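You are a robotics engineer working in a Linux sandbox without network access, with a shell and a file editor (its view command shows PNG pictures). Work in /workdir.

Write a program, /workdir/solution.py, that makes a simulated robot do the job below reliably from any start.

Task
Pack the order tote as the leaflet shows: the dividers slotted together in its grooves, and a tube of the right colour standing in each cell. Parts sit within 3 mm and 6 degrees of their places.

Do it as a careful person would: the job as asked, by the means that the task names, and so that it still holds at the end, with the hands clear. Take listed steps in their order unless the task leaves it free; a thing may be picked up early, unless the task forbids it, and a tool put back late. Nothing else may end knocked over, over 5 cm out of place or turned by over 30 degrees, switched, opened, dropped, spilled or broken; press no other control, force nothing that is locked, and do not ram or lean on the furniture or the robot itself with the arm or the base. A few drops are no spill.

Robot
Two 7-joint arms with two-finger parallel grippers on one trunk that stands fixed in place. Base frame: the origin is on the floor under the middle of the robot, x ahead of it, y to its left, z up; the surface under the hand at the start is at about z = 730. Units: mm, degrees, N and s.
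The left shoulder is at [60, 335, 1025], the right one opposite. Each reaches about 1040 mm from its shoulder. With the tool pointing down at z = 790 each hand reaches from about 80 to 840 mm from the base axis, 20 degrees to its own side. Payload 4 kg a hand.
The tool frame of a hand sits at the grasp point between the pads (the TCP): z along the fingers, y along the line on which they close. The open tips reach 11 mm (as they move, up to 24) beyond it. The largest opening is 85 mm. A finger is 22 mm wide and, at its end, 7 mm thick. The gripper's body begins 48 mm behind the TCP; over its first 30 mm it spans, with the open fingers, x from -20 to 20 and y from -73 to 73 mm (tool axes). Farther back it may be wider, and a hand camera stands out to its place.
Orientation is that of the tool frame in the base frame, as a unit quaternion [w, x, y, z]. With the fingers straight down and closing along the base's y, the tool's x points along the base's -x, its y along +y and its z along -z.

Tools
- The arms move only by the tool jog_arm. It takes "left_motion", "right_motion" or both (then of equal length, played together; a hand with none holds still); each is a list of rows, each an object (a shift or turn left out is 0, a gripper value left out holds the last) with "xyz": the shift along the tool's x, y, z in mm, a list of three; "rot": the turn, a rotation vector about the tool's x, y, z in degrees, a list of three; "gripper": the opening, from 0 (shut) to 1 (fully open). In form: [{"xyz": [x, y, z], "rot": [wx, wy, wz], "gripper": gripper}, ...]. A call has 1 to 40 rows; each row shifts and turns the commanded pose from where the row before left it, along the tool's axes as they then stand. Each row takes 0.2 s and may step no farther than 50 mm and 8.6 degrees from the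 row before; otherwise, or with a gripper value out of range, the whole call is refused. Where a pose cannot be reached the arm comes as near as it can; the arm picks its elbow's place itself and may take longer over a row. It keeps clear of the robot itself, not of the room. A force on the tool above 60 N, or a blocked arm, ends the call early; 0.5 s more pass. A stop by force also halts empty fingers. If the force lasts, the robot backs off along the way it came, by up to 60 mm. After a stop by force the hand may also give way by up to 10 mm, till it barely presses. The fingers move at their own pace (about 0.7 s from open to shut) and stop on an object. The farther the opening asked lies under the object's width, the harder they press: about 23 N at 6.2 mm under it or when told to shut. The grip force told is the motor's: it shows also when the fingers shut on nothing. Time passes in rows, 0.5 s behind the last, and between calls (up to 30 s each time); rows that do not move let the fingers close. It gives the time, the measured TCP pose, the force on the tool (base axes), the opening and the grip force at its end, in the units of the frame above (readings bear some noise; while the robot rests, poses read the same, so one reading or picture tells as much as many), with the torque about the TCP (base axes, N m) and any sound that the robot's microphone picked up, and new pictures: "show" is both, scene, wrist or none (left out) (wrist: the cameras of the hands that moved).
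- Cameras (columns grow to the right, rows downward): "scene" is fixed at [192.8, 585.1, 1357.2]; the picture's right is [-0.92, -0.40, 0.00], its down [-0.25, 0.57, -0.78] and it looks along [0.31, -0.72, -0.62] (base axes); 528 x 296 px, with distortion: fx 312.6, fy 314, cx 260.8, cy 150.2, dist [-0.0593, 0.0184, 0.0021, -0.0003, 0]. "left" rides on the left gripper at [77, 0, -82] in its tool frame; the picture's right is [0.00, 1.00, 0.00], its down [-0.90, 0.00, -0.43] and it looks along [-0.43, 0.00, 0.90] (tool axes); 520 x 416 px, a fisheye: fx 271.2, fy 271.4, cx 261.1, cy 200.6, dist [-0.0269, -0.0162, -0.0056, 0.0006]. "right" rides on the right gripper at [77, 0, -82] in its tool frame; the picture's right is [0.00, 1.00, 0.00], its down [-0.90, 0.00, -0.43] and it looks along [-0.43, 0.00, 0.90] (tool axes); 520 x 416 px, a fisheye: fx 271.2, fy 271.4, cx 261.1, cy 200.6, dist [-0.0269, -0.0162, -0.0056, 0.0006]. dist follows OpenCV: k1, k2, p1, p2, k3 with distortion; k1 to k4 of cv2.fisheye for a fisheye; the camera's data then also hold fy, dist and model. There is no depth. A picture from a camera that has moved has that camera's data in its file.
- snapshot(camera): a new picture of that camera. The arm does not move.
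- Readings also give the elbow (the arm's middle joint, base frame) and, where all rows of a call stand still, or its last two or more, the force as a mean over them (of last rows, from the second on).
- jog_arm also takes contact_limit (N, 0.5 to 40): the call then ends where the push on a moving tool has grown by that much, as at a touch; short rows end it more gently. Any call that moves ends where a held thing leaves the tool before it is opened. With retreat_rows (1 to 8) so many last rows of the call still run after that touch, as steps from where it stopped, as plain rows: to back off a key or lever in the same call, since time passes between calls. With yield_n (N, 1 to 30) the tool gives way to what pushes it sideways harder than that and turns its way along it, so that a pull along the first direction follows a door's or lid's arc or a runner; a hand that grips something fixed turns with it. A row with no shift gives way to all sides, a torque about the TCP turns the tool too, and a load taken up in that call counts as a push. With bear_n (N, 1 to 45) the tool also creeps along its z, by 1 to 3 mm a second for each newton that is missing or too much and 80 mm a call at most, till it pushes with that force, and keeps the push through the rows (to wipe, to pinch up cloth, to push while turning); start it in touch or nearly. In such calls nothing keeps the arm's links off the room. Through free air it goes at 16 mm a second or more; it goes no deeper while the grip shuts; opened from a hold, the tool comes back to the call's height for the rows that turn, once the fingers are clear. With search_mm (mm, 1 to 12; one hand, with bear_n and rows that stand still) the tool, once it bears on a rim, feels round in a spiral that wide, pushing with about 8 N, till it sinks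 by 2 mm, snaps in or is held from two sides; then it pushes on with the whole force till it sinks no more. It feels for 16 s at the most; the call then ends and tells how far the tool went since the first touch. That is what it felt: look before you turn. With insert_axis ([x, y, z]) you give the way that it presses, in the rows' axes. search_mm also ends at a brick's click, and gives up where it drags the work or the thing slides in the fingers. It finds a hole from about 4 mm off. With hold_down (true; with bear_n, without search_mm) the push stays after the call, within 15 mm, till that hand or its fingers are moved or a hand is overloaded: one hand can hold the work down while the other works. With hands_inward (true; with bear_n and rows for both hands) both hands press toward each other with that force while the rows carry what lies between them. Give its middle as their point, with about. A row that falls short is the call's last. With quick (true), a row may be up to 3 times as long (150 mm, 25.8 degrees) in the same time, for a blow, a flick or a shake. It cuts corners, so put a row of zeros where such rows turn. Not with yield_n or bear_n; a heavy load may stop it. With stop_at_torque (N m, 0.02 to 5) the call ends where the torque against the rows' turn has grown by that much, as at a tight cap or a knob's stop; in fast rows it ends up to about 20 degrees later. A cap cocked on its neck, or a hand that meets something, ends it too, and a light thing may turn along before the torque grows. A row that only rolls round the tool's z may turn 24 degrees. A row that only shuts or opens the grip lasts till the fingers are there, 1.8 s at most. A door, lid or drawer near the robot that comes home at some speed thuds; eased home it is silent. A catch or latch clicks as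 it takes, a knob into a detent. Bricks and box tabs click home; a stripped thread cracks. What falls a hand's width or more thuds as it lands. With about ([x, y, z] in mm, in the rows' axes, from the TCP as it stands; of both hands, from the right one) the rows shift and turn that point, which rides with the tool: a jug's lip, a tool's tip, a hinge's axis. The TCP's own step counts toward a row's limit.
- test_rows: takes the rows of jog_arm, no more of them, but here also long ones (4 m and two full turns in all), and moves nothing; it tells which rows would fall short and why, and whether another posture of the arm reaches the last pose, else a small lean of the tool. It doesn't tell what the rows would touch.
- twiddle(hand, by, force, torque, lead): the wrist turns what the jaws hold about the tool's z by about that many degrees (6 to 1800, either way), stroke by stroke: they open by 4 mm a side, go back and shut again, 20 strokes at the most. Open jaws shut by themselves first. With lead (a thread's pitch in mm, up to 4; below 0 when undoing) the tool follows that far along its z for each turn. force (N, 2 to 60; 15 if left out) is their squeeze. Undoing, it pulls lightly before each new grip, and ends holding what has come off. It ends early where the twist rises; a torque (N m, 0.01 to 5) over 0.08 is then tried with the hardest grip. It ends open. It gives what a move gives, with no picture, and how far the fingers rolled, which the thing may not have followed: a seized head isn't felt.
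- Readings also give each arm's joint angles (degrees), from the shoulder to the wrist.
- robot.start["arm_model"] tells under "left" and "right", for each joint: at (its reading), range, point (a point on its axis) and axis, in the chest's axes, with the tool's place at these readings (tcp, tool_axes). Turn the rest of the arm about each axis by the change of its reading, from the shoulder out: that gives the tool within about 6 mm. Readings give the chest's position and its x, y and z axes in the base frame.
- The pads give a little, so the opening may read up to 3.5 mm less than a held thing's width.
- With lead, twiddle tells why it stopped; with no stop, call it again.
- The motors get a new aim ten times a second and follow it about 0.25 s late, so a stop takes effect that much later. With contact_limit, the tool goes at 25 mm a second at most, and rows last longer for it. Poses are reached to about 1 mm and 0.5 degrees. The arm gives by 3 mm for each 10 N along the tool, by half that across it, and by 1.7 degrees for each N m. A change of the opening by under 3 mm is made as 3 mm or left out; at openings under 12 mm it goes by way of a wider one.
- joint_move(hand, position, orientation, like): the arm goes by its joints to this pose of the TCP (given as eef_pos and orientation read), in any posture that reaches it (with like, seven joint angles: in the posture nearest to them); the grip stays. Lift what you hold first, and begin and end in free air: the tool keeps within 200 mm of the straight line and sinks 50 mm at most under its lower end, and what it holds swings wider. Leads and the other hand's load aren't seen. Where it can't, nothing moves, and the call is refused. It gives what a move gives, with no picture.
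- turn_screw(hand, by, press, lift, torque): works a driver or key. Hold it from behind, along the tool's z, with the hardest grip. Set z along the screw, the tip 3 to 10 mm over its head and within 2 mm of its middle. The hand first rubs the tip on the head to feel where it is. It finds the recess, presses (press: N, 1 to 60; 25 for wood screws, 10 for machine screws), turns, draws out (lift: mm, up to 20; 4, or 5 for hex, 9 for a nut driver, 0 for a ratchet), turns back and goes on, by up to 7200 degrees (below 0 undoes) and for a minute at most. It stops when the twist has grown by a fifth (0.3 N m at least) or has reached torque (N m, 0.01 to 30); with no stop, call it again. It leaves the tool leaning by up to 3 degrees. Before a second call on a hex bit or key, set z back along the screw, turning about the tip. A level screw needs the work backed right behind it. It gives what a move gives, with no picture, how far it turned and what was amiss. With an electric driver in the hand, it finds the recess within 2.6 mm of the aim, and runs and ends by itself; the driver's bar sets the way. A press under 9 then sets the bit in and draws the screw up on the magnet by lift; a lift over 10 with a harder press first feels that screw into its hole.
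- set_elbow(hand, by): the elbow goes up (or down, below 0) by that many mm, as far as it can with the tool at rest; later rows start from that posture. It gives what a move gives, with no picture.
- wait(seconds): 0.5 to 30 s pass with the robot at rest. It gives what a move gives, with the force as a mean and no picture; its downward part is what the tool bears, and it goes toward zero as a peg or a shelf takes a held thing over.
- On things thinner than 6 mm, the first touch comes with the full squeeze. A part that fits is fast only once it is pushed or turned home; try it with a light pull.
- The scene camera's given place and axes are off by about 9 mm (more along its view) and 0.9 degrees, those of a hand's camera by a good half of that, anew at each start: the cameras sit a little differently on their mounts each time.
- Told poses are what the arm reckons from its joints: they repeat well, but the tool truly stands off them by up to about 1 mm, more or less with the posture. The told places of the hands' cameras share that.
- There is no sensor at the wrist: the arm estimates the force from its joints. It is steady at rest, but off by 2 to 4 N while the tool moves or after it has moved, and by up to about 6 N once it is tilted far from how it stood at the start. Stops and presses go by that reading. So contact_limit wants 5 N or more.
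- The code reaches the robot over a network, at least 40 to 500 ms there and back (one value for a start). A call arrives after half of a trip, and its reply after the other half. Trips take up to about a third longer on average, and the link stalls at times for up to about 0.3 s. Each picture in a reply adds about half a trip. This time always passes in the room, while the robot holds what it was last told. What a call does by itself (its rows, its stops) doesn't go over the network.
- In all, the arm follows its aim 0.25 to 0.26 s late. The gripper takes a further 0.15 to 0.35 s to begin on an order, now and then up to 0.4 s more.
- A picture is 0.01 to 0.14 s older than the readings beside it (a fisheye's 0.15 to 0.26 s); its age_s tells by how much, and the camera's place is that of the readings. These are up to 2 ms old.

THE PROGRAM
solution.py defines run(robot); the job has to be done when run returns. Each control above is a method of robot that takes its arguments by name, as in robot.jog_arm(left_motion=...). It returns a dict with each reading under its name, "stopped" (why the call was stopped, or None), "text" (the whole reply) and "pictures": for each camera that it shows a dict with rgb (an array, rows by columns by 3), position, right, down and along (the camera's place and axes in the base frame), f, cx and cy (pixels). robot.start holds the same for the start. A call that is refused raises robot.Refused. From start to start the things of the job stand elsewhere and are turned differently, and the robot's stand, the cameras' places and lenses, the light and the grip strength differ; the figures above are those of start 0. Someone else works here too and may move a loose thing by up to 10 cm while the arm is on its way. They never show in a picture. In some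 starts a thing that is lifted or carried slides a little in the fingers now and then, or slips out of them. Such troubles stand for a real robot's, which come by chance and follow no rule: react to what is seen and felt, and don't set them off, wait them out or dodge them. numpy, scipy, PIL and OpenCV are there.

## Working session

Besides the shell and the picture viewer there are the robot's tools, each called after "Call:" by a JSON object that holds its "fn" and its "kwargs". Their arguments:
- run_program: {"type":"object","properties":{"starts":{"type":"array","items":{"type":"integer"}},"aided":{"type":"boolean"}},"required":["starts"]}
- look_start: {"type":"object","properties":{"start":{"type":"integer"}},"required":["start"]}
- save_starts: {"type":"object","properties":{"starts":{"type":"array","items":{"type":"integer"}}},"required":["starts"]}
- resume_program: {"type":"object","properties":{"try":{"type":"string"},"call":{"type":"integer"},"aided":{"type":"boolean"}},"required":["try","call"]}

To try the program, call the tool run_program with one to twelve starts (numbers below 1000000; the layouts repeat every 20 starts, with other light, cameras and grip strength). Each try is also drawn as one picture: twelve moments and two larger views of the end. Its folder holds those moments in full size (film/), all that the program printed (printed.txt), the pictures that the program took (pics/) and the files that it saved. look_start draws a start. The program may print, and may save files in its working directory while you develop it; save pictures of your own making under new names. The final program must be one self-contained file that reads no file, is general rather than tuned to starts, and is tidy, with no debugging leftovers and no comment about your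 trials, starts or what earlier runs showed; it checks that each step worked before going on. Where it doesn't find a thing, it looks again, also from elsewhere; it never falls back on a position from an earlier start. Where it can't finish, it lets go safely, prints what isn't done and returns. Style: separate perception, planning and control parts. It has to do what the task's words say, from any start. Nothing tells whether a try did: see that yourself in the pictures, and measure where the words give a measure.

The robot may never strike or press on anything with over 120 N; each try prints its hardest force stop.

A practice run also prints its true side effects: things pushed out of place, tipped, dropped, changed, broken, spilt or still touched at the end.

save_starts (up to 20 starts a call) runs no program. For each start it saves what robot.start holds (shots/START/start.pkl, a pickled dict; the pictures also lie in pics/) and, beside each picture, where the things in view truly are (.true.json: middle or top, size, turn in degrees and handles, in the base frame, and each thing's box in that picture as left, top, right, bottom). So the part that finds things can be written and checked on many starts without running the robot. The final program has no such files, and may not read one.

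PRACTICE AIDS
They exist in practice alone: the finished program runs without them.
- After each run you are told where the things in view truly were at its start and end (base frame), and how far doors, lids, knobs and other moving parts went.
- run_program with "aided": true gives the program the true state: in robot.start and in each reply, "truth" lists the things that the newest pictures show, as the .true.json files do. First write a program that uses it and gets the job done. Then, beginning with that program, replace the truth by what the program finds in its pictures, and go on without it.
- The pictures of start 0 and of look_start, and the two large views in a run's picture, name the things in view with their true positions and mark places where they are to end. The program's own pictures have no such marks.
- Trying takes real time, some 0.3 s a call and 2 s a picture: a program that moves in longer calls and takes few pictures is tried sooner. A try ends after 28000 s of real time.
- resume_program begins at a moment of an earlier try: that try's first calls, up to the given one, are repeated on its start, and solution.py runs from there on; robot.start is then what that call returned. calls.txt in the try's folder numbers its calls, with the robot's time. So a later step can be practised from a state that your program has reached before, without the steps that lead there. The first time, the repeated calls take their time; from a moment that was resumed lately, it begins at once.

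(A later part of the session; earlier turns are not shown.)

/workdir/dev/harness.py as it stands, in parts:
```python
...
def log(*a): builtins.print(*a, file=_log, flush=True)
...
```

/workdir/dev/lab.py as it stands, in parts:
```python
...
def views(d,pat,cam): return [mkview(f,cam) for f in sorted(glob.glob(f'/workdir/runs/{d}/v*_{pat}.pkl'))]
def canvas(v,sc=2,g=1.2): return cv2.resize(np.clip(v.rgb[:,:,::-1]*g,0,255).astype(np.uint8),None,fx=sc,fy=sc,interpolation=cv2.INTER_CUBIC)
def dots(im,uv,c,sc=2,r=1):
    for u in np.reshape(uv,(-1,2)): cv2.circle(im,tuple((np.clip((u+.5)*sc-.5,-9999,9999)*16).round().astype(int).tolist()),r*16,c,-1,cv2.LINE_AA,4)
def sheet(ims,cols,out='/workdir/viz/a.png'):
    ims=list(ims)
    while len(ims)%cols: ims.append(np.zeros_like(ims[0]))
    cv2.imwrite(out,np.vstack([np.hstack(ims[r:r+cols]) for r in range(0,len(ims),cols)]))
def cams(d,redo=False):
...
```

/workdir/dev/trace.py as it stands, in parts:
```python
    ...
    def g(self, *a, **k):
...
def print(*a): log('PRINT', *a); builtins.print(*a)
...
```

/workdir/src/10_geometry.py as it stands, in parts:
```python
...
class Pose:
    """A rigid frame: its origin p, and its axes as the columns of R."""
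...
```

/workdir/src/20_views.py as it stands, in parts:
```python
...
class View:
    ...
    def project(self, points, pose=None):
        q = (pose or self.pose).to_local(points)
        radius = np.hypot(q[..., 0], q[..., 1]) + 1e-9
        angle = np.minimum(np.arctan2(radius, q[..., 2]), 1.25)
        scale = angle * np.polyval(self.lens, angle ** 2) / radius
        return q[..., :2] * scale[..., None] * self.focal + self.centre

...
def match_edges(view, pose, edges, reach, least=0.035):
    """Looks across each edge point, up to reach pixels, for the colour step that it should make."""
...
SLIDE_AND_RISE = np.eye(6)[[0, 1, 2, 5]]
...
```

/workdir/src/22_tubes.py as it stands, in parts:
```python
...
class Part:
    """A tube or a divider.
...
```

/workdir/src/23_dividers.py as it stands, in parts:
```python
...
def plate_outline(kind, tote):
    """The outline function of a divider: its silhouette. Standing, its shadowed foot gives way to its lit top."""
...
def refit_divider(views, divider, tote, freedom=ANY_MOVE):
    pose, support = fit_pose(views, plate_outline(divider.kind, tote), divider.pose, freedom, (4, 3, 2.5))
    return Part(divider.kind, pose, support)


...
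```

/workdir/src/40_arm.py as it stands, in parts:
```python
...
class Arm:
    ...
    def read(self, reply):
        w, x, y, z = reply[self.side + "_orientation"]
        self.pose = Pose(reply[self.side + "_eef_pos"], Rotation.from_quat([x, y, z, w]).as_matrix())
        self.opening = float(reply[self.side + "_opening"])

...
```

Call:
{"fn": "run_program", "kwargs": {"starts": [101,102,103,104,105,106,107,108,118,119]}}

```text
start 101: the program ran to its end; ended at 568 s after 247 calls; force stops 0; side effects: none; picture: runs/012_start101/film.png
truly, at the start (base frame, mm): long divider middle [360.0, -275.0, 763.0], turned -90.0 degrees; long divider middle [495.0, -275.0, 763.0], turned -90.0 degrees; short divider middle [315.0, -275.0, 763.0], turned -90.0 degrees; short divider middle [405.0, -275.0, 763.0], turned -90.0 degrees; short divider middle [450.0, -275.0, 763.0], turned -90.0 degrees; red capped tube middle [648.0, 237.0, 768.0], turned -36.0 degrees; red capped tube middle [370.0, 276.0, 777.0], turned -55.0 degrees; blue capped tube middle [369.0, 138.0, 777.0], turned -34.0 degrees; green capped tube middle [369.0, 206.0, 777.0], turned -77.0 degrees; yellow capped tube middle [442.0, 139.0, 777.0], turned -70.0 degrees; red capped tube middle [440.0, 210.0, 777.0], turned -91.0 degrees; blue capped tube middle [512.0, 140.0, 777.0], turned -108.0 degrees; blue capped tube middle [510.0, 209.0, 777.0], turned -73.0 degrees; yellow capped tube middle [300.0, 274.0, 777.0], turned -118.0 degrees; yellow capped tube middle [440.0, 274.0, 777.0], turned -69.0 degrees; red capped tube middle [299.0, 140.0, 777.0], turned -67.0 degrees
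truly, at the end (base frame, mm): long divider middle [418.0, -25.0, 767.0], turned -91.0 degrees; long divider middle [460.0, -26.0, 767.0], turned -91.0 degrees; short divider middle [438.0, -68.0, 767.0], turned -1.0 degrees; short divider middle [439.0, -26.0, 767.0], turned -1.0 degrees; short divider middle [440.0, 16.0, 767.0], turned -1.0 degrees; red capped tube middle [482.0, 36.0, 781.0], turned -51.0 degrees; red capped tube middle [397.0, -46.0, 781.0], turned -83.0 degrees; blue capped tube middle [438.0, -88.0, 781.0], turned -50.0 degrees; green capped tube middle [481.0, -89.0, 781.0], turned -93.0 degrees; yellow capped tube middle [440.0, 37.0, 781.0], turned -86.0 degrees; red capped tube middle [483.0, -4.0, 781.0], turned -108.0 degrees; blue capped tube middle [481.0, -46.0, 781.0], turned -124.0 degrees; blue capped tube middle [439.0, -47.0, 781.0], turned -104.0 degrees; yellow capped tube middle [398.0, 36.0, 781.0], turned -148.0 degrees; yellow capped tube middle [397.0, -3.0, 781.0], turned -100.0 degrees; red capped tube middle [439.0, -5.0, 781.0], turned -68.0 degrees
Setback: a short divider does not stand where it was put.
Setback: a red tube slipped out of the left hand.
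The tote is packed.

start 102: the program ran to its end; ended at 547 s after 223 calls; force stops 0; side effects: none; picture: runs/012_start102/film.png
truly, at the start (base frame, mm): long divider middle [410.0, -225.0, 763.0], turned -90.0 degrees; long divider middle [545.0, -225.0, 763.0], turned -90.0 degrees; short divider middle [365.0, -225.0, 763.0], turned -90.0 degrees; short divider middle [455.0, -225.0, 763.0], turned -90.0 degrees; short divider middle [500.0, -225.0, 763.0], turned -90.0 degrees; red capped tube middle [646.0, 288.0, 768.0], turned 111.0 degrees; red capped tube middle [420.0, 326.0, 777.0], turned -55.0 degrees; blue capped tube middle [419.0, 188.0, 777.0], turned -34.0 degrees; green capped tube middle [419.0, 256.0, 777.0], turned -77.0 degrees; yellow capped tube middle [492.0, 189.0, 777.0], turned -70.0 degrees; red capped tube middle [490.0, 260.0, 777.0], turned -91.0 degrees; blue capped tube middle [562.0, 190.0, 777.0], turned -108.0 degrees; blue capped tube middle [560.0, 259.0, 777.0], turned -73.0 degrees; yellow capped tube middle [350.0, 324.0, 777.0], turned -118.0 degrees; yellow capped tube middle [490.0, 324.0, 777.0], turned -69.0 degrees; red capped tube middle [349.0, 190.0, 777.0], turned -67.0 degrees
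truly, at the end (base frame, mm): long divider middle [469.0, 25.0, 767.0], turned -90.0 degrees; long divider middle [511.0, 25.0, 767.0], turned -90.0 degrees; short divider middle [490.0, -17.0, 767.0], turned 0.0 degrees; short divider middle [489.0, 25.0, 767.0], turned 0.0 degrees; short divider middle [489.0, 67.0, 767.0], turned 0.0 degrees; red capped tube middle [531.0, 88.0, 781.0], turned 80.0 degrees; red capped tube middle [448.0, 4.0, 781.0], turned -100.0 degrees; blue capped tube middle [489.0, -39.0, 781.0], turned -49.0 degrees; green capped tube middle [530.0, -40.0, 781.0], turned -104.0 degrees; yellow capped tube middle [490.0, 88.0, 781.0], turned -86.0 degrees; red capped tube middle [530.0, 46.0, 781.0], turned -107.0 degrees; blue capped tube middle [531.0, 4.0, 781.0], turned -123.0 degrees; blue capped tube middle [490.0, 5.0, 781.0], turned -103.0 degrees; yellow capped tube middle [449.0, 88.0, 781.0], turned -148.0 degrees; yellow capped tube middle [446.0, 45.0, 781.0], turned -101.0 degrees; red capped tube middle [489.0, 46.0, 781.0], turned -67.0 degrees
The tote is packed.

start 103: the program ran to its end; ended at 546 s after 230 calls; force stops 0; side effects: none; picture: runs/012_start103/film.png
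truly, at the start (base frame, mm): long divider middle [360.0, -275.0, 763.0], turned -90.0 degrees; long divider middle [495.0, -275.0, 763.0], turned -90.0 degrees; short divider middle [315.0, -275.0, 763.0], turned -90.0 degrees; short divider middle [405.0, -275.0, 763.0], turned -90.0 degrees; short divider middle [450.0, -275.0, 763.0], turned -90.0 degrees; red capped tube middle [612.0, 264.0, 768.0], turned 18.0 degrees; red capped tube middle [370.0, 276.0, 777.0], turned -55.0 degrees; blue capped tube middle [369.0, 138.0, 777.0], turned -34.0 degrees; green capped tube middle [369.0, 206.0, 777.0], turned -77.0 degrees; yellow capped tube middle [442.0, 139.0, 777.0], turned -70.0 degrees; red capped tube middle [440.0, 209.0, 777.0], turned -91.0 degrees; blue capped tube middle [512.0, 140.0, 777.0], turned -108.0 degrees; blue capped tube middle [510.0, 209.0, 777.0], turned -73.0 degrees; yellow capped tube middle [300.0, 274.0, 777.0], turned -118.0 degrees; yellow capped tube middle [440.0, 274.0, 777.0], turned -69.0 degrees; red capped tube middle [299.0, 140.0, 777.0], turned -67.0 degrees
truly, at the end (base frame, mm): long divider middle [418.0, -24.0, 767.0], turned -91.0 degrees; long divider middle [460.0, -24.0, 767.0], turned -91.0 degrees; short divider middle [439.0, -66.0, 767.0], turned 0.0 degrees; short divider middle [439.0, -24.0, 767.0], turned 0.0 degrees; short divider middle [440.0, 18.0, 767.0], turned 0.0 degrees; red capped tube middle [482.0, 40.0, 781.0], turned -13.0 degrees; red capped tube middle [396.0, -45.0, 781.0], turned -86.0 degrees; blue capped tube middle [439.0, -87.0, 781.0], turned -49.0 degrees; green capped tube middle [482.0, -88.0, 781.0], turned -92.0 degrees; yellow capped tube middle [439.0, 38.0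, 781.0], turned -86.0 degrees; red capped tube middle [482.0, -2.0, 781.0], turned -107.0 degrees; blue capped tube middle [482.0, -44.0, 781.0], turned -123.0 degrees; blue capped tube middle [438.0, -46.0, 781.0], turned -103.0 degrees; yellow capped tube middle [398.0, 39.0, 781.0], turned -148.0 degrees; yellow capped tube middle [397.0, -3.0, 781.0], turned -100.0 degrees; red capped tube middle [440.0, -3.0, 781.0], turned -67.0 degrees
The tote is packed.

start 104: the program ran to its end; ended at 546 s after 241 calls; force stops 0; side effects: none; picture: runs/012_start104/film.png
truly, at the start (base frame, mm): long divider middle [360.0, -275.0, 763.0], turned -90.0 degrees; long divider middle [495.0, -275.0, 763.0], turned -90.0 degrees; short divider middle [315.0, -275.0, 763.0], turned -90.0 degrees; short divider middle [405.0, -275.0, 763.0], turned -90.0 degrees; short divider middle [450.0, -275.0, 763.0], turned -90.0 degrees; red capped tube middle [510.0, 275.0, 777.0], turned -42.0 degrees; red capped tube middle [370.0, 276.0, 777.0], turned -55.0 degrees; blue capped tube middle [369.0, 138.0, 777.0], turned -34.0 degrees; green capped tube middle [369.0, 206.0, 777.0], turned -77.0 degrees; yellow capped tube middle [436.0, 120.0, 777.0], turned 116.0 degrees; red capped tube middle [440.0, 209.0, 777.0], turned -91.0 degrees; blue capped tube middle [512.0, 140.0, 777.0], turned -108.0 degrees; blue capped tube middle [510.0, 209.0, 777.0], turned -73.0 degrees; yellow capped tube middle [300.0, 274.0, 777.0], turned -118.0 degrees; yellow capped tube middle [440.0, 274.0, 777.0], turned -69.0 degrees; red capped tube middle [299.0, 140.0, 777.0], turned -67.0 degrees
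truly, at the end (base frame, mm): long divider middle [419.0, -25.0, 767.0], turned -90.0 degrees; long divider middle [461.0, -25.0, 767.0], turned -90.0 degrees; short divider middle [441.0, -67.0, 767.0], turned 0.0 degrees; short divider middle [440.0, -25.0, 767.0], turned 0.0 degrees; short divider middle [440.0, 18.0, 767.0], turned 0.0 degrees; red capped tube middle [482.0, 38.0, 781.0], turned -72.0 degrees; red capped tube middle [398.0, -45.0, 781.0], turned -85.0 degrees; blue capped tube middle [442.0, -86.0, 781.0], turned -51.0 degrees; green capped tube middle [483.0, -87.0, 781.0], turned -92.0 degrees; yellow capped tube middle [440.0, 39.0, 781.0], turned 101.0 degrees; red capped tube middle [482.0, -3.0, 781.0], turned -106.0 degrees; blue capped tube middle [483.0, -44.0, 781.0], turned -123.0 degrees; blue capped tube middle [441.0, -47.0, 781.0], turned -103.0 degrees; yellow capped tube middle [398.0, 38.0, 781.0], turned -148.0 degrees; yellow capped tube middle [400.0, -3.0, 781.0], turned -99.0 degrees; red capped tube middle [439.0, -4.0, 781.0], turned -67.0 degrees
Setback: a short divider does not stand where it was put.
Setback: a short divider does not stand where it was put.
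The tote is packed.

start 105: the program ran to its end; ended at 567 s after 231 calls; force stops 0; side effects: none; picture: runs/012_start105/film.png
truly, at the start (base frame, mm): long divider middle [360.0, -275.0, 763.0], turned -90.0 degrees; long divider middle [495.0, -275.0, 763.0], turned -90.0 degrees; short divider middle [315.0, -275.0, 763.0], turned -90.0 degrees; short divider middle [405.0, -275.0, 763.0], turned -90.0 degrees; short divider middle [450.0, -275.0, 763.0], turned -90.0 degrees; red capped tube middle [537.0, 272.0, 777.0], turned 164.0 degrees; red capped tube middle [370.0, 276.0, 777.0], turned -55.0 degrees; blue capped tube middle [369.0, 138.0, 777.0], turned -34.0 degrees; green capped tube middle [369.0, 206.0, 777.0], turned -77.0 degrees; yellow capped tube middle [442.0, 139.0, 777.0], turned -70.0 degrees; red capped tube middle [440.0, 210.0, 777.0], turned -91.0 degrees; blue capped tube middle [512.0, 140.0, 777.0], turned -108.0 degrees; blue capped tube middle [510.0, 209.0, 777.0], turned -73.0 degrees; yellow capped tube middle [300.0, 274.0, 777.0], turned -118.0 degrees; yellow capped tube middle [451.0, 278.0, 777.0], turned -73.0 degrees; red capped tube middle [299.0, 140.0, 777.0], turned -67.0 degrees
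truly, at the end (base frame, mm): long divider middle [418.0, -25.0, 767.0], turned -90.0 degrees; long divider middle [460.0, -25.0, 767.0], turned -90.0 degrees; short divider middle [439.0, -67.0, 767.0], turned 0.0 degrees; short divider middle [439.0, -26.0, 767.0], turned 0.0 degrees; short divider middle [439.0, 17.0, 767.0], turned 0.0 degrees; red capped tube middle [481.0, 39.0, 781.0], turned 134.0 degrees; red capped tube middle [397.0, -46.0, 781.0], turned -101.0 degrees; blue capped tube middle [439.0, -87.0, 781.0], turned -49.0 degrees; green capped tube middle [481.0, -88.0, 781.0], turned -98.0 degrees; yellow capped tube middle [440.0, 38.0, 781.0], turned -85.0 degrees; red capped tube middle [481.0, -4.0, 781.0], turned -107.0 degrees; blue capped tube middle [480.0, -46.0, 781.0], turned -123.0 degrees; blue capped tube middle [440.0, -46.0, 781.0], turned -103.0 degrees; yellow capped tube middle [397.0, 36.0, 781.0], turned -148.0 degrees; yellow capped tube middle [397.0, -3.0, 781.0], turned -103.0 degrees; red capped tube middle [439.0, -4.0, 781.0], turned -67.0 degrees
The tote is packed.

start 106: the program ran to its end; ended at 541 s after 230 calls; force stops 0; side effects: none; picture: runs/012_start106/film.png
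truly, at the start (base frame, mm): long divider middle [360.0, -275.0, 763.0], turned -90.0 degrees; long divider middle [495.0, -275.0, 763.0], turned -90.0 degrees; short divider middle [315.0, -275.0, 763.0], turned -90.0 degrees; short divider middle [405.0, -275.0, 763.0], turned -90.0 degrees; short divider middle [450.0, -275.0, 763.0], turned -90.0 degrees; red capped tube middle [534.0, 266.0, 777.0], turned -57.0 degrees; red capped tube middle [370.0, 276.0, 777.0], turned -55.0 degrees; blue capped tube middle [369.0, 138.0, 777.0], turned -34.0 degrees; green capped tube middle [369.0, 206.0, 777.0], turned -77.0 degrees; yellow capped tube middle [432.0, 111.0, 777.0], turned -67.0 degrees; red capped tube middle [440.0, 210.0, 777.0], turned -91.0 degrees; blue capped tube middle [525.0, 136.0, 777.0], turned -92.0 degrees; blue capped tube middle [510.0, 209.0, 777.0], turned -73.0 degrees; yellow capped tube middle [300.0, 274.0, 777.0], turned -118.0 degrees; yellow capped tube middle [440.0, 274.0, 777.0], turned -69.0 degrees; red capped tube middle [299.0, 140.0, 777.0], turned -67.0 degrees
truly, at the end (base frame, mm): long divider middle [419.0, -25.0, 767.0], turned -90.0 degrees; long divider middle [461.0, -25.0, 767.0], turned -90.0 degrees; short divider middle [439.0, -67.0, 767.0], turned 0.0 degrees; short divider middle [439.0, -25.0, 767.0], turned 0.0 degrees; short divider middle [439.0, 17.0, 767.0], turned 0.0 degrees; red capped tube middle [482.0, 39.0, 781.0], turned -87.0 degrees; red capped tube middle [398.0, -45.0, 781.0], turned -85.0 degrees; blue capped tube middle [440.0, -87.0, 781.0], turned -49.0 degrees; green capped tube middle [480.0, -87.0, 781.0], turned -94.0 degrees; yellow capped tube middle [441.0, 40.0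, 781.0], turned -68.0 degrees; red capped tube middle [481.0, -3.0, 781.0], turned -106.0 degrees; blue capped tube middle [482.0, -46.0, 781.0], turned -107.0 degrees; blue capped tube middle [440.0, -45.0, 781.0], turned -103.0 degrees; yellow capped tube middle [398.0, 38.0, 781.0], turned -148.0 degrees; yellow capped tube middle [399.0, -4.0, 781.0], turned -100.0 degrees; red capped tube middle [440.0, -3.0, 781.0], turned -67.0 degrees
The tote is packed.

start 107: the program ran to its end; ended at 649 s after 261 calls; force stops 0; side effects: none; picture: runs/012_start107/film.png
truly, at the start (base frame, mm): long divider middle [360.0, -325.0, 763.0], turned -90.0 degrees; long divider middle [495.0, -325.0, 763.0], turned -90.0 degrees; short divider middle [315.0, -325.0, 763.0], turned -90.0 degrees; short divider middle [405.0, -325.0, 763.0], turned -90.0 degrees; short divider middle [450.0, -325.0, 763.0], turned -90.0 degrees; red capped tube middle [510.0, 225.0, 777.0], turned -42.0 degrees; red capped tube middle [370.0, 226.0, 777.0], turned -55.0 degrees; blue capped tube middle [369.0, 88.0, 777.0], turned -34.0 degrees; green capped tube middle [369.0, 156.0, 777.0], turned -77.0 degrees; yellow capped tube middle [442.0, 89.0, 777.0], turned -70.0 degrees; red capped tube middle [440.0, 159.0, 777.0], turned -91.0 degrees; blue capped tube middle [512.0, 90.0, 777.0], turned -108.0 degrees; blue capped tube middle [510.0, 159.0, 777.0], turned -73.0 degrees; yellow capped tube middle [300.0, 224.0, 777.0], turned -118.0 degrees; yellow capped tube middle [440.0, 224.0, 777.0], turned -69.0 degrees; red capped tube middle [299.0, 90.0, 777.0], turned -67.0 degrees
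truly, at the end (base frame, mm): long divider middle [420.0, -75.0, 767.0], turned -90.0 degrees; long divider middle [462.0, -75.0, 767.0], turned -90.0 degrees; short divider middle [442.0, -76.0, 767.0], turned 0.0 degrees; short divider middle [441.0, -117.0, 767.0], turned 0.0 degrees; short divider middle [442.0, -34.0, 767.0], turned 0.0 degrees; red capped tube middle [442.0, -53.0, 781.0], turned -72.0 degrees; red capped tube middle [398.0, -96.0, 781.0], turned -85.0 degrees; blue capped tube middle [443.0, -138.0, 781.0], turned -48.0 degrees; green capped tube middle [483.0, -137.0, 781.0], turned -92.0 degrees; yellow capped tube middle [441.0, -11.0, 781.0], turned -85.0 degrees; red capped tube middle [484.0, -53.0, 781.0], turned -105.0 degrees; blue capped tube middle [483.0, -96.0, 781.0], turned -129.0 degrees; blue capped tube middle [441.0, -96.0, 781.0], turned -101.0 degrees; yellow capped tube middle [398.0, -14.0, 781.0], turned -125.0 degrees; yellow capped tube middle [398.0, -53.0, 781.0], turned -101.0 degrees; red capped tube middle [483.0, -12.0, 781.0], turned -66.0 degrees
Setback: a short divider slipped out of the right hand.
Setback: a yellow tube slipped out of the left hand.
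The tote is packed.

start 108: the program ran to its end; ended at 533 s after 224 calls; force stops 0; side effects: none; picture: runs/012_start108/film.png
truly, at the start (base frame, mm): long divider middle [460.0, -275.0, 763.0], turned -90.0 degrees; long divider middle [595.0, -275.0, 763.0], turned -90.0 degrees; short divider middle [415.0, -275.0, 763.0], turned -90.0 degrees; short divider middle [505.0, -275.0, 763.0], turned -90.0 degrees; short divider middle [550.0, -275.0, 763.0], turned -90.0 degrees; red capped tube middle [610.0, 275.0, 777.0], turned -42.0 degrees; red capped tube middle [470.0, 276.0, 777.0], turned -55.0 degrees; blue capped tube middle [469.0, 138.0, 777.0], turned -34.0 degrees; green capped tube middle [469.0, 206.0, 777.0], turned -77.0 degrees; yellow capped tube middle [542.0, 139.0, 777.0], turned -70.0 degrees; red capped tube middle [540.0, 210.0, 777.0], turned -91.0 degrees; blue capped tube middle [612.0, 140.0, 777.0], turned -108.0 degrees; blue capped tube middle [610.0, 209.0, 777.0], turned -73.0 degrees; yellow capped tube middle [400.0, 274.0, 777.0], turned -118.0 degrees; yellow capped tube middle [540.0, 274.0, 777.0], turned -69.0 degrees; red capped tube middle [399.0, 140.0, 777.0], turned -67.0 degrees
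truly, at the end (base frame, mm): long divider middle [518.0, -24.0, 767.0], turned -90.0 degrees; long divider middle [560.0, -25.0, 767.0], turned -90.0 degrees; short divider middle [539.0, -67.0, 767.0], turned 0.0 degrees; short divider middle [539.0, -25.0, 767.0], turned 0.0 degrees; short divider middle [539.0, 17.0, 767.0], turned -1.0 degrees; red capped tube middle [540.0, -3.0, 781.0], turned -72.0 degrees; red capped tube middle [497.0, -45.0, 781.0], turned -86.0 degrees; blue capped tube middle [539.0, -88.0, 781.0], turned -49.0 degrees; green capped tube middle [580.0, -88.0, 781.0], turned -92.0 degrees; yellow capped tube middle [540.0, 39.0, 781.0], turned -86.0 degrees; red capped tube middle [581.0, -3.0, 781.0], turned -106.0 degrees; blue capped tube middle [582.0, -45.0, 781.0], turned -124.0 degrees; blue capped tube middle [540.0, -45.0, 781.0], turned -103.0 degrees; yellow capped tube middle [497.0, 39.0, 781.0], turned -148.0 degrees; yellow capped tube middle [497.0, -3.0, 781.0], turned -100.0 degrees; red capped tube middle [582.0, 39.0, 781.0], turned -67.0 degrees
The tote is packed.

start 118: the program ran to its end; ended at 554 s after 239 calls; force stops 0; side effects: none; picture: runs/012_start118/film.png
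truly, at the start (base frame, mm): long divider middle [410.0, -375.0, 763.0], turned -90.0 degrees; long divider middle [545.0, -375.0, 763.0], turned -90.0 degrees; short divider middle [365.0, -375.0, 763.0], turned -90.0 degrees; short divider middle [455.0, -375.0, 763.0], turned -90.0 degrees; short divider middle [500.0, -375.0, 763.0], turned -90.0 degrees; red capped tube middle [560.0, 175.0, 777.0], turned -42.0 degrees; red capped tube middle [420.0, 176.0, 777.0], turned -55.0 degrees; blue capped tube middle [419.0, 38.0, 777.0], turned -34.0 degrees; green capped tube middle [419.0, 106.0, 777.0], turned -77.0 degrees; yellow capped tube middle [492.0, 39.0, 777.0], turned -70.0 degrees; red capped tube middle [490.0, 110.0, 777.0], turned -91.0 degrees; blue capped tube middle [562.0, 40.0, 777.0], turned -108.0 degrees; blue capped tube middle [560.0, 109.0, 777.0], turned -73.0 degrees; yellow capped tube middle [350.0, 174.0, 777.0], turned -118.0 degrees; yellow capped tube middle [490.0, 174.0, 777.0], turned -69.0 degrees; red capped tube middle [349.0, 40.0, 777.0], turned -67.0 degrees
truly, at the end (base frame, mm): long divider middle [469.0, -125.0, 767.0], turned -90.0 degrees; long divider middle [511.0, -125.0, 767.0], turned -90.0 degrees; short divider middle [490.0, -167.0, 767.0], turned 0.0 degrees; short divider middle [489.0, -125.0, 767.0], turned 0.0 degrees; short divider middle [490.0, -83.0, 767.0], turned 0.0 degrees; red capped tube middle [490.0, -103.0, 781.0], turned -72.0 degrees; red capped tube middle [447.0, -146.0, 781.0], turned -80.0 degrees; blue capped tube middle [490.0, -190.0, 781.0], turned -49.0 degrees; green capped tube middle [531.0, -189.0, 781.0], turned -107.0 degrees; yellow capped tube middle [489.0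, -63.0, 781.0], turned -85.0 degrees; red capped tube middle [532.0, -103.0, 781.0], turned -106.0 degrees; blue capped tube middle [531.0, -148.0, 781.0], turned -131.0 degrees; blue capped tube middle [490.0, -146.0, 781.0], turned -103.0 degrees; yellow capped tube middle [449.0, -61.0, 781.0], turned -133.0 degrees; yellow capped tube middle [448.0, -104.0, 781.0], turned -99.0 degrees; red capped tube middle [533.0, -62.0, 781.0], turned -67.0 degrees
The tote is packed.

start 119: the program ran to its end; ended at 567 s after 237 calls; force stops 0; side effects: none; picture: runs/012_start119/film.png
truly, at the start (base frame, mm): long divider middle [360.0, -275.0, 763.0], turned -90.0 degrees; long divider middle [495.0, -275.0, 763.0], turned -90.0 degrees; short divider middle [315.0, -275.0, 763.0], turned -90.0 degrees; short divider middle [405.0, -275.0, 763.0], turned -90.0 degrees; short divider middle [450.0, -275.0, 763.0], turned -90.0 degrees; red capped tube middle [510.0, 275.0, 777.0], turned -42.0 degrees; red capped tube middle [370.0, 276.0, 777.0], turned -55.0 degrees; blue capped tube middle [369.0, 138.0, 777.0], turned -34.0 degrees; green capped tube middle [369.0, 206.0, 777.0], turned -77.0 degrees; yellow capped tube middle [450.0, 131.0, 777.0], turned 58.0 degrees; red capped tube middle [440.0, 209.0, 777.0], turned -91.0 degrees; blue capped tube middle [512.0, 140.0, 777.0], turned -108.0 degrees; blue capped tube middle [510.0, 209.0, 777.0], turned -73.0 degrees; yellow capped tube middle [268.0, 269.0, 777.0], turned 95.0 degrees; yellow capped tube middle [440.0, 274.0, 777.0], turned -69.0 degrees; red capped tube middle [299.0, 140.0, 777.0], turned -67.0 degrees
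truly, at the end (base frame, mm): long divider middle [418.0, -26.0, 767.0], turned -90.0 degrees; long divider middle [460.0, -26.0, 767.0], turned -90.0 degrees; short divider middle [439.0, -68.0, 767.0], turned 0.0 degrees; short divider middle [439.0, -26.0, 767.0], turned 0.0 degrees; short divider middle [439.0, 16.0, 767.0], turned 0.0 degrees; red capped tube middle [482.0, 37.0, 781.0], turned -68.0 degrees; red capped tube middle [397.0, -46.0, 781.0], turned -83.0 degrees; blue capped tube middle [440.0, -88.0, 781.0], turned -49.0 degrees; green capped tube middle [481.0, -89.0, 781.0], turned -92.0 degrees; yellow capped tube middle [440.0, 38.0, 781.0], turned 42.0 degrees; red capped tube middle [481.0, -5.0, 781.0], turned -106.0 degrees; blue capped tube middle [482.0, -47.0, 781.0], turned -124.0 degrees; blue capped tube middle [439.0, -46.0, 781.0], turned -103.0 degrees; yellow capped tube middle [398.0, 39.0, 781.0], turned 66.0 degrees; yellow capped tube middle [397.0, -4.0, 781.0], turned -99.0 degrees; red capped tube middle [439.0, -4.0, 781.0], turned -67.0 degrees
Setback: a short divider does not stand where it was put.
The tote is packed.
```

```bash
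cd /workdir && cat > dev/st.py <<'E'
import re,sys,glob,numpy as np
np.set_printoptions(suppress=True,precision=2,linewidth=200)
S={}
for f in sorted(glob.glob(f'/workdir/runs/{sys.argv[1]}_*/log.txt')):
    for l in open(f):
        m=re.match(r'REFIT (\w+) (\w+)\[.*=> (None|\[(.*)\] m(.*))',l)
        if m:
            k=(m[1],m[2] if m[2] in('long','short') else 'tube')
            S.setdefault(k,[]).append([np.nan]*4 if m[3]=='None' else [*map(float,m[4].split()),float(m[5])])
        m=re.match(r'TOTE .*support (.*)',l)
        if m: S.setdefault(('tote',''),[]).append([0,0,0,float(m[1])])
for k,a in sorted(S.items()):
    a=np.array(a); g=a[~np.isnan(a[:,0])]
    if len(g): print(k,len(a),'none',len(a)-len(g),'mean',g[:,:3].mean(0),'sd',g[:,:3].std(0),'max',np.abs(g[:,:3]).max(0),'r95 %.1f'%np.percentile(np.hypot(g[:,0],g[:,1]),95),'merit',np.percentile(g[:,3],[0,5,50]))
E
python3 dev/st.py 012; for s in 101 104 119; do grep -B1 "^PRINT Setback: a short divider does" runs/012_start$s/log.txt | grep REFIT; done; grep -h "^CAL" runs/012_*/log.txt | awk '{print $0}' | cut -c1-90 | sed 's/\[1. 1. 1.\]//' | paste - - 
```

```text
('hand_over', 'short') 1 none 0 mean [ 1.   0.5 -0.8] sd [0. 0. 0.] max [1.  0.5 0.8] r95 1.1 merit [0.68 0.68 0.68]
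('inspect', 'short') 7 none 5 mean [ 0.2  -0.35  0.2 ] sd [0.1  0.05 0.4 ] max [0.3 0.4 0.6] r95 0.4 merit [0.5 0.5 0.5]
('pick', 'long') 20 none 0 mean [-0.38 -0.17  0.  ] sd [0.4 0.4 0. ] max [1.1 1.1 0. ] r95 1.1 merit [0.69 0.72 0.78]
('pick', 'short') 31 none 0 mean [-0.23 -0.06  0.  ] sd [0.27 0.48 0.  ] max [0.7 1.1 0. ] r95 1.1 merit [0.78 0.79 0.91]
('pick', 'tube') 122 none 0 mean [-0.11 -0.27  0.  ] sd [0.36 0.37 0.  ] max [1.9 1.5 0. ] r95 1.1 merit [0.88 0.94 0.98]
('put', 'long') 20 none 0 mean [-0.27  0.03  1.26] sd [0.51 0.08 0.7 ] max [1.3 0.2 2.4] r95 1.0 merit [0.71 0.73 0.86]
('put', 'short') 30 none 4 mean [ 0.11 -0.01  1.06] sd [0.13 0.46 0.71] max [0.4 1.2 2.6] r95 0.9 merit [0.52 0.52 0.55]
('put', 'tube') 120 none 0 mean [-0.02  0.35  0.  ] sd [0.73 0.83 0.  ] max [1.8 2.2 0. ] r95 1.9 merit [0.77 0.85 0.96]
('tote', '') 188 none 0 mean [0. 0. 0.] sd [0. 0. 0.] max [0. 0. 0.] r95 0.0 merit [0.45 0.49 0.78]
REFIT put short[437.9 -68.3 767. ] m1.00 => None
REFIT put short[439.7 -24.5 767. ] m1.00 => None
REFIT put short[439.9 -66.5 767. ] m1.00 => None
REFIT put short[439.4 -67.1 767. ] m1.00 => None
CAL 1 [ 80.8   0.9 -80.6] [0.9 1.  1.1] [441.1 -25.3 793. ] -0.02	CAL -1 [ 77.1   0.2 -82.2]  [440.1 -25.9 793. ] -0.1
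CAL 1 [ 80.1   2.4 -76.5] [0.9 1.  1. ] [488.8  25.3 793. ] -0.13	CAL -1 [ 76.6   1.2 -95.3]  [489.5  25.6 793. ] -0.01
CAL 1 [ 82.8  -5.4 -87. ]  [439.5 -25.  793. ] -0.05	CAL -1 [ 74.   -1.  -89.8] [1.1 1.  1. ] [439.2 -24.3 793. ] 0.05
CAL 1 [ 74.6   1.7 -84.2] [0.9 1.  1. ] [440.  -24.8 793. ] -0.15	CAL -1 [ 71.7   0.6 -64.6] [1.  1.  1.1] [440.  -24.6 793. ] 0.06
CAL 1 [ 71.2  -0.6 -85.8]  [440.  -24.8 793. ] -0.01	CAL -1 [ 78.1  -1.4 -90.7]  [440.1 -25.  793. ] -0.11
CAL 1 [ 79.2   3.3 -86.4] [0.9 1.  1. ] [440. -25. 793.] -0.09	CAL -1 [ 80.7   1.2 -79.6] [0.9 1.  1.1] [439.4 -24.5 793. ] 0.03
CAL 1 [ 76.5   5.3 -76.6]  [439.9 -74.7 793. ] -0.06	CAL -1 [ 73.6  -0.8 -81.3]  [439.9 -74.2 793. ] 0.08
CAL 1 [ 76.4  -1.7 -75.3]  [540.9 -25.8 793. ] 0.07	CAL -1 [ 73.3   6.1 -74.6]  [539.8 -24.6 793. ] -0.04
CAL 1 [ 77.8   2.1 -75.7] [0.9 1.  1.1] [ 489.8 -124.8  793. ] -0.06	CAL -1 [ 73.6  -3.7 -76.5] [0.9 1.  1.1] [ 490.2 -125.1  793. ] -0.12
CAL 1 [ 72.6   5.4 -79.8]  [440.2 -25.  793. ] -0.1	CAL -1 [ 77.7   4.8 -87.9] [1.  1.  1.1] [440.1 -24.9 793. ] -0.04
```

```bash
cd /workdir && for s in 101 107; do grep -B3 -A12 "^PRINT Setback: a .* slipped" runs/012_start$s/log.txt | grep -v "PIC inspect" | cut -c1-230; done
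```

```text
  #135 l t325 [441.6 209.5 818.8] y75  o50.4 F [ 1.  0. -0.] J [  1  34 -23 112  20  38  68]  
  #136 l t326 [441.5 209.5 819. ] y75  o33.5 F [ 1.  0. -0.] J [  1  34 -23 112  20  38  68]  
  #137 l t328 [441.3 209.3 915.1] y75  o0.0 F [ 1.  1. -0.] J [ -3  24 -28 106  14  54  73] PIC seat STOP  row 4 (left hand): the held thing left the tool; the commanded pose is now the 
PRINT Setback: a red tube slipped out of the left hand.
INSPECT [441. 209. 915.]
SCENE filled 7 missing [] blue[370.7 137.9 777. ] m0.99; red[300.1 140.6 777. ] m0.94; red[370.9 276.6 777. ] m1.00; red[649.4 236.3 768. ] m1.00; red[439.6 210.  777. ] m0.99; yellow[441.1 274.8 777. ] m0.98; yellow[301.7 274.8 7
PLAN 1 red[439.6 210.  777. ] m0.99 -> red [42. 21. 26.] open 51 grip [0. 0. 4.] 
  #142 l t341 [439.6 210.5 903.7] y75  o50.4 F [ 1.  0. -0.] J [ -4  25 -29 107  15  52  73] PIC pick 
REFIT pick red[439.6 210.  777. ] m0.99 => [-0.2 -0.6  0. ] m1.00
  #143 l t342 [440.1 208.7 904.1] y75  o50.4 F [1. 1. 0.] J [ -4  25 -29 107  15  52  73]  
  #144 l t343 [439.5 207.9 851.3] y75  o50.4 F [0. 2. 1.] J [ -1  30 -26 111  19  43  69]  
  #145 l t346 [439.2 208.7 819. ] y75  o50.4 F [0. 0. 0.] J [  0  34 -24 113  21  38  67]  
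  #83 r t228 [ 404.9 -324.7  790.8] y90  o25.2 F [ 1. -1.  1.] J [ 28  35  38 126 -41  32 -49]  
  #84 r t230 [ 404.9 -324.6  790.9] y90  o2.8 F [ 1. -2.  1.] J [ 28  35  38 126 -41  32 -49]  
  #85 r t233 [ 426.6 -173.   862.7] y144  o0.0 F [ 1. -1. -1.] J [ 47  28  33 112 -20  46 -39] PIC seat STOP  row 11 (right hand): the held thing left the tool; the commanded pose is now th
PRINT Setback: a short divider slipped out of the right hand.
INSPECT [ 427. -173.  863.]
TOTE [440.7 -74.5 793. ] yaw 0.26 support 0.99
REFIT inspect short[440.7 -74.5 767. ] m1.00 => None
REFIT inspect short[ 440.8 -116.5  767. ] m1.00 => None
SCENE filled 3 missing [] short[ 315.5 -324.6  763. ] m0.86; short[ 406.5 -234.2  746. ] z[-0.73, -0.68, 0.07] x[-0.68, 0.73, -0.06] m0.86
PLAN -1 short[ 315.5 -324.6  763. ] m0.86 -> short [ 0.  0. -2.] open 25 grip [0. 0. 4.] 
  #90 r t248 [ 355.  -324.6  876.4] y90  o85.2 F [ 1. -1.  1.] J [ 42  18  51 129 -21  41 -65] PIC pick 
  #91 r t250 [ 275.9 -324.1  875.6] y90  o85.2 F [ 1. -1. -1.] J [ 53   6  56 142  -8  35 -80] PIC pick 
--
  #240 l t594 [300.5 224.3 818.6] y60  o50.4 F [-1.  1. -1.] J [-11  28 -45 137  41  30  52]  
  #241 l t595 [300.7 224.3 818.9] y60  o34.0 F [-1.  1. -1.] J [-11  28 -45 137  41  30  52]  
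  #242 l t597 [302.  220.9 915. ] y60  o0.0 F [ 1.  1. -1.] J [-34  16 -68 127  20  48  73] PIC seat STOP  row 5 (left hand): the held thing left the tool; the commanded pose is now the 
PRINT Setback: a yellow tube slipped out of the left hand.
INSPECT [302. 221. 915.]
SCENE filled 16 missing [] yellow[292.  226.2 777. ] m1.00
PLAN 1 yellow[292.  226.2 777. ] m1.00 -> yellow [-42.  63.  26.] open 51 grip [0. 0. 4.] 
  #247 l t613 [291.3 225.5 904.5] y60  o50.4 F [ 1.  2. -1.] J [ -94  -19 -100  130  -25   50  131] PIC pick 
REFIT pick yellow[292.  226.2 777. ] m1.00 => [-0.3 -0.8  0. ] m1.00
  #248 l t615 [292.7 225.8 904.4] y60  o50.4 F [ 1.  2. -2.] J [-94 -19 -99 130 -25  49 131]  
  #249 l t616 [292.6 226.3 851.6] y60  o50.4 F [ 1.  0. -0.] J [-108  -26 -113  135  -37   40  143]  
  #250 l t618 [292.6 226.  818.9] y60  o50.4 F [ 0.  1. -0.] J [-116  -30 -121  138  -47   35  152]  
```

```bash
cd /workdir && cat > dev/t_a.py <<'E'
exec(open('/workdir/dev/lab.py').read())
d='012_start104'; C=cams(d); T=C['r'].tote
vs=views(d,'r_put',C['r'])[4:8]
ims=[]
for k,y in ((0,42),(2,0)):
    part=Part('short',T@Pose([0,y,-2])); q=vs[k:k+2]
    fr=np.vstack([SLIDE_AND_RISE,np.r_[0,0,0,part.pose.R[:,1]]])
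    r=refit_divider(q,part,T,fr); print(r.middle-part.middle,r.merit)
    for v in q:
        im=canvas(v,4); e=plate_outline('short',T)(v,r.pose); m=match_edges(v,r.pose,e,2.5)
        dots(im,m.pixels,(0,0,255),4,1); c=(v.project(part.pose.p)*4).astype(int); ims.append(im[max(c[1]-400,0):max(c[1]-400,0)+800,c[0]-200:c[0]+200])
sheet(ims,4)
E
rm -f viz/a.png; python3 dev/t_a.py
```

```text
[0.17 0.66 0.01] 0.5172413793103449
[ 0.18  0.53 -0.1 ] 0.5
```

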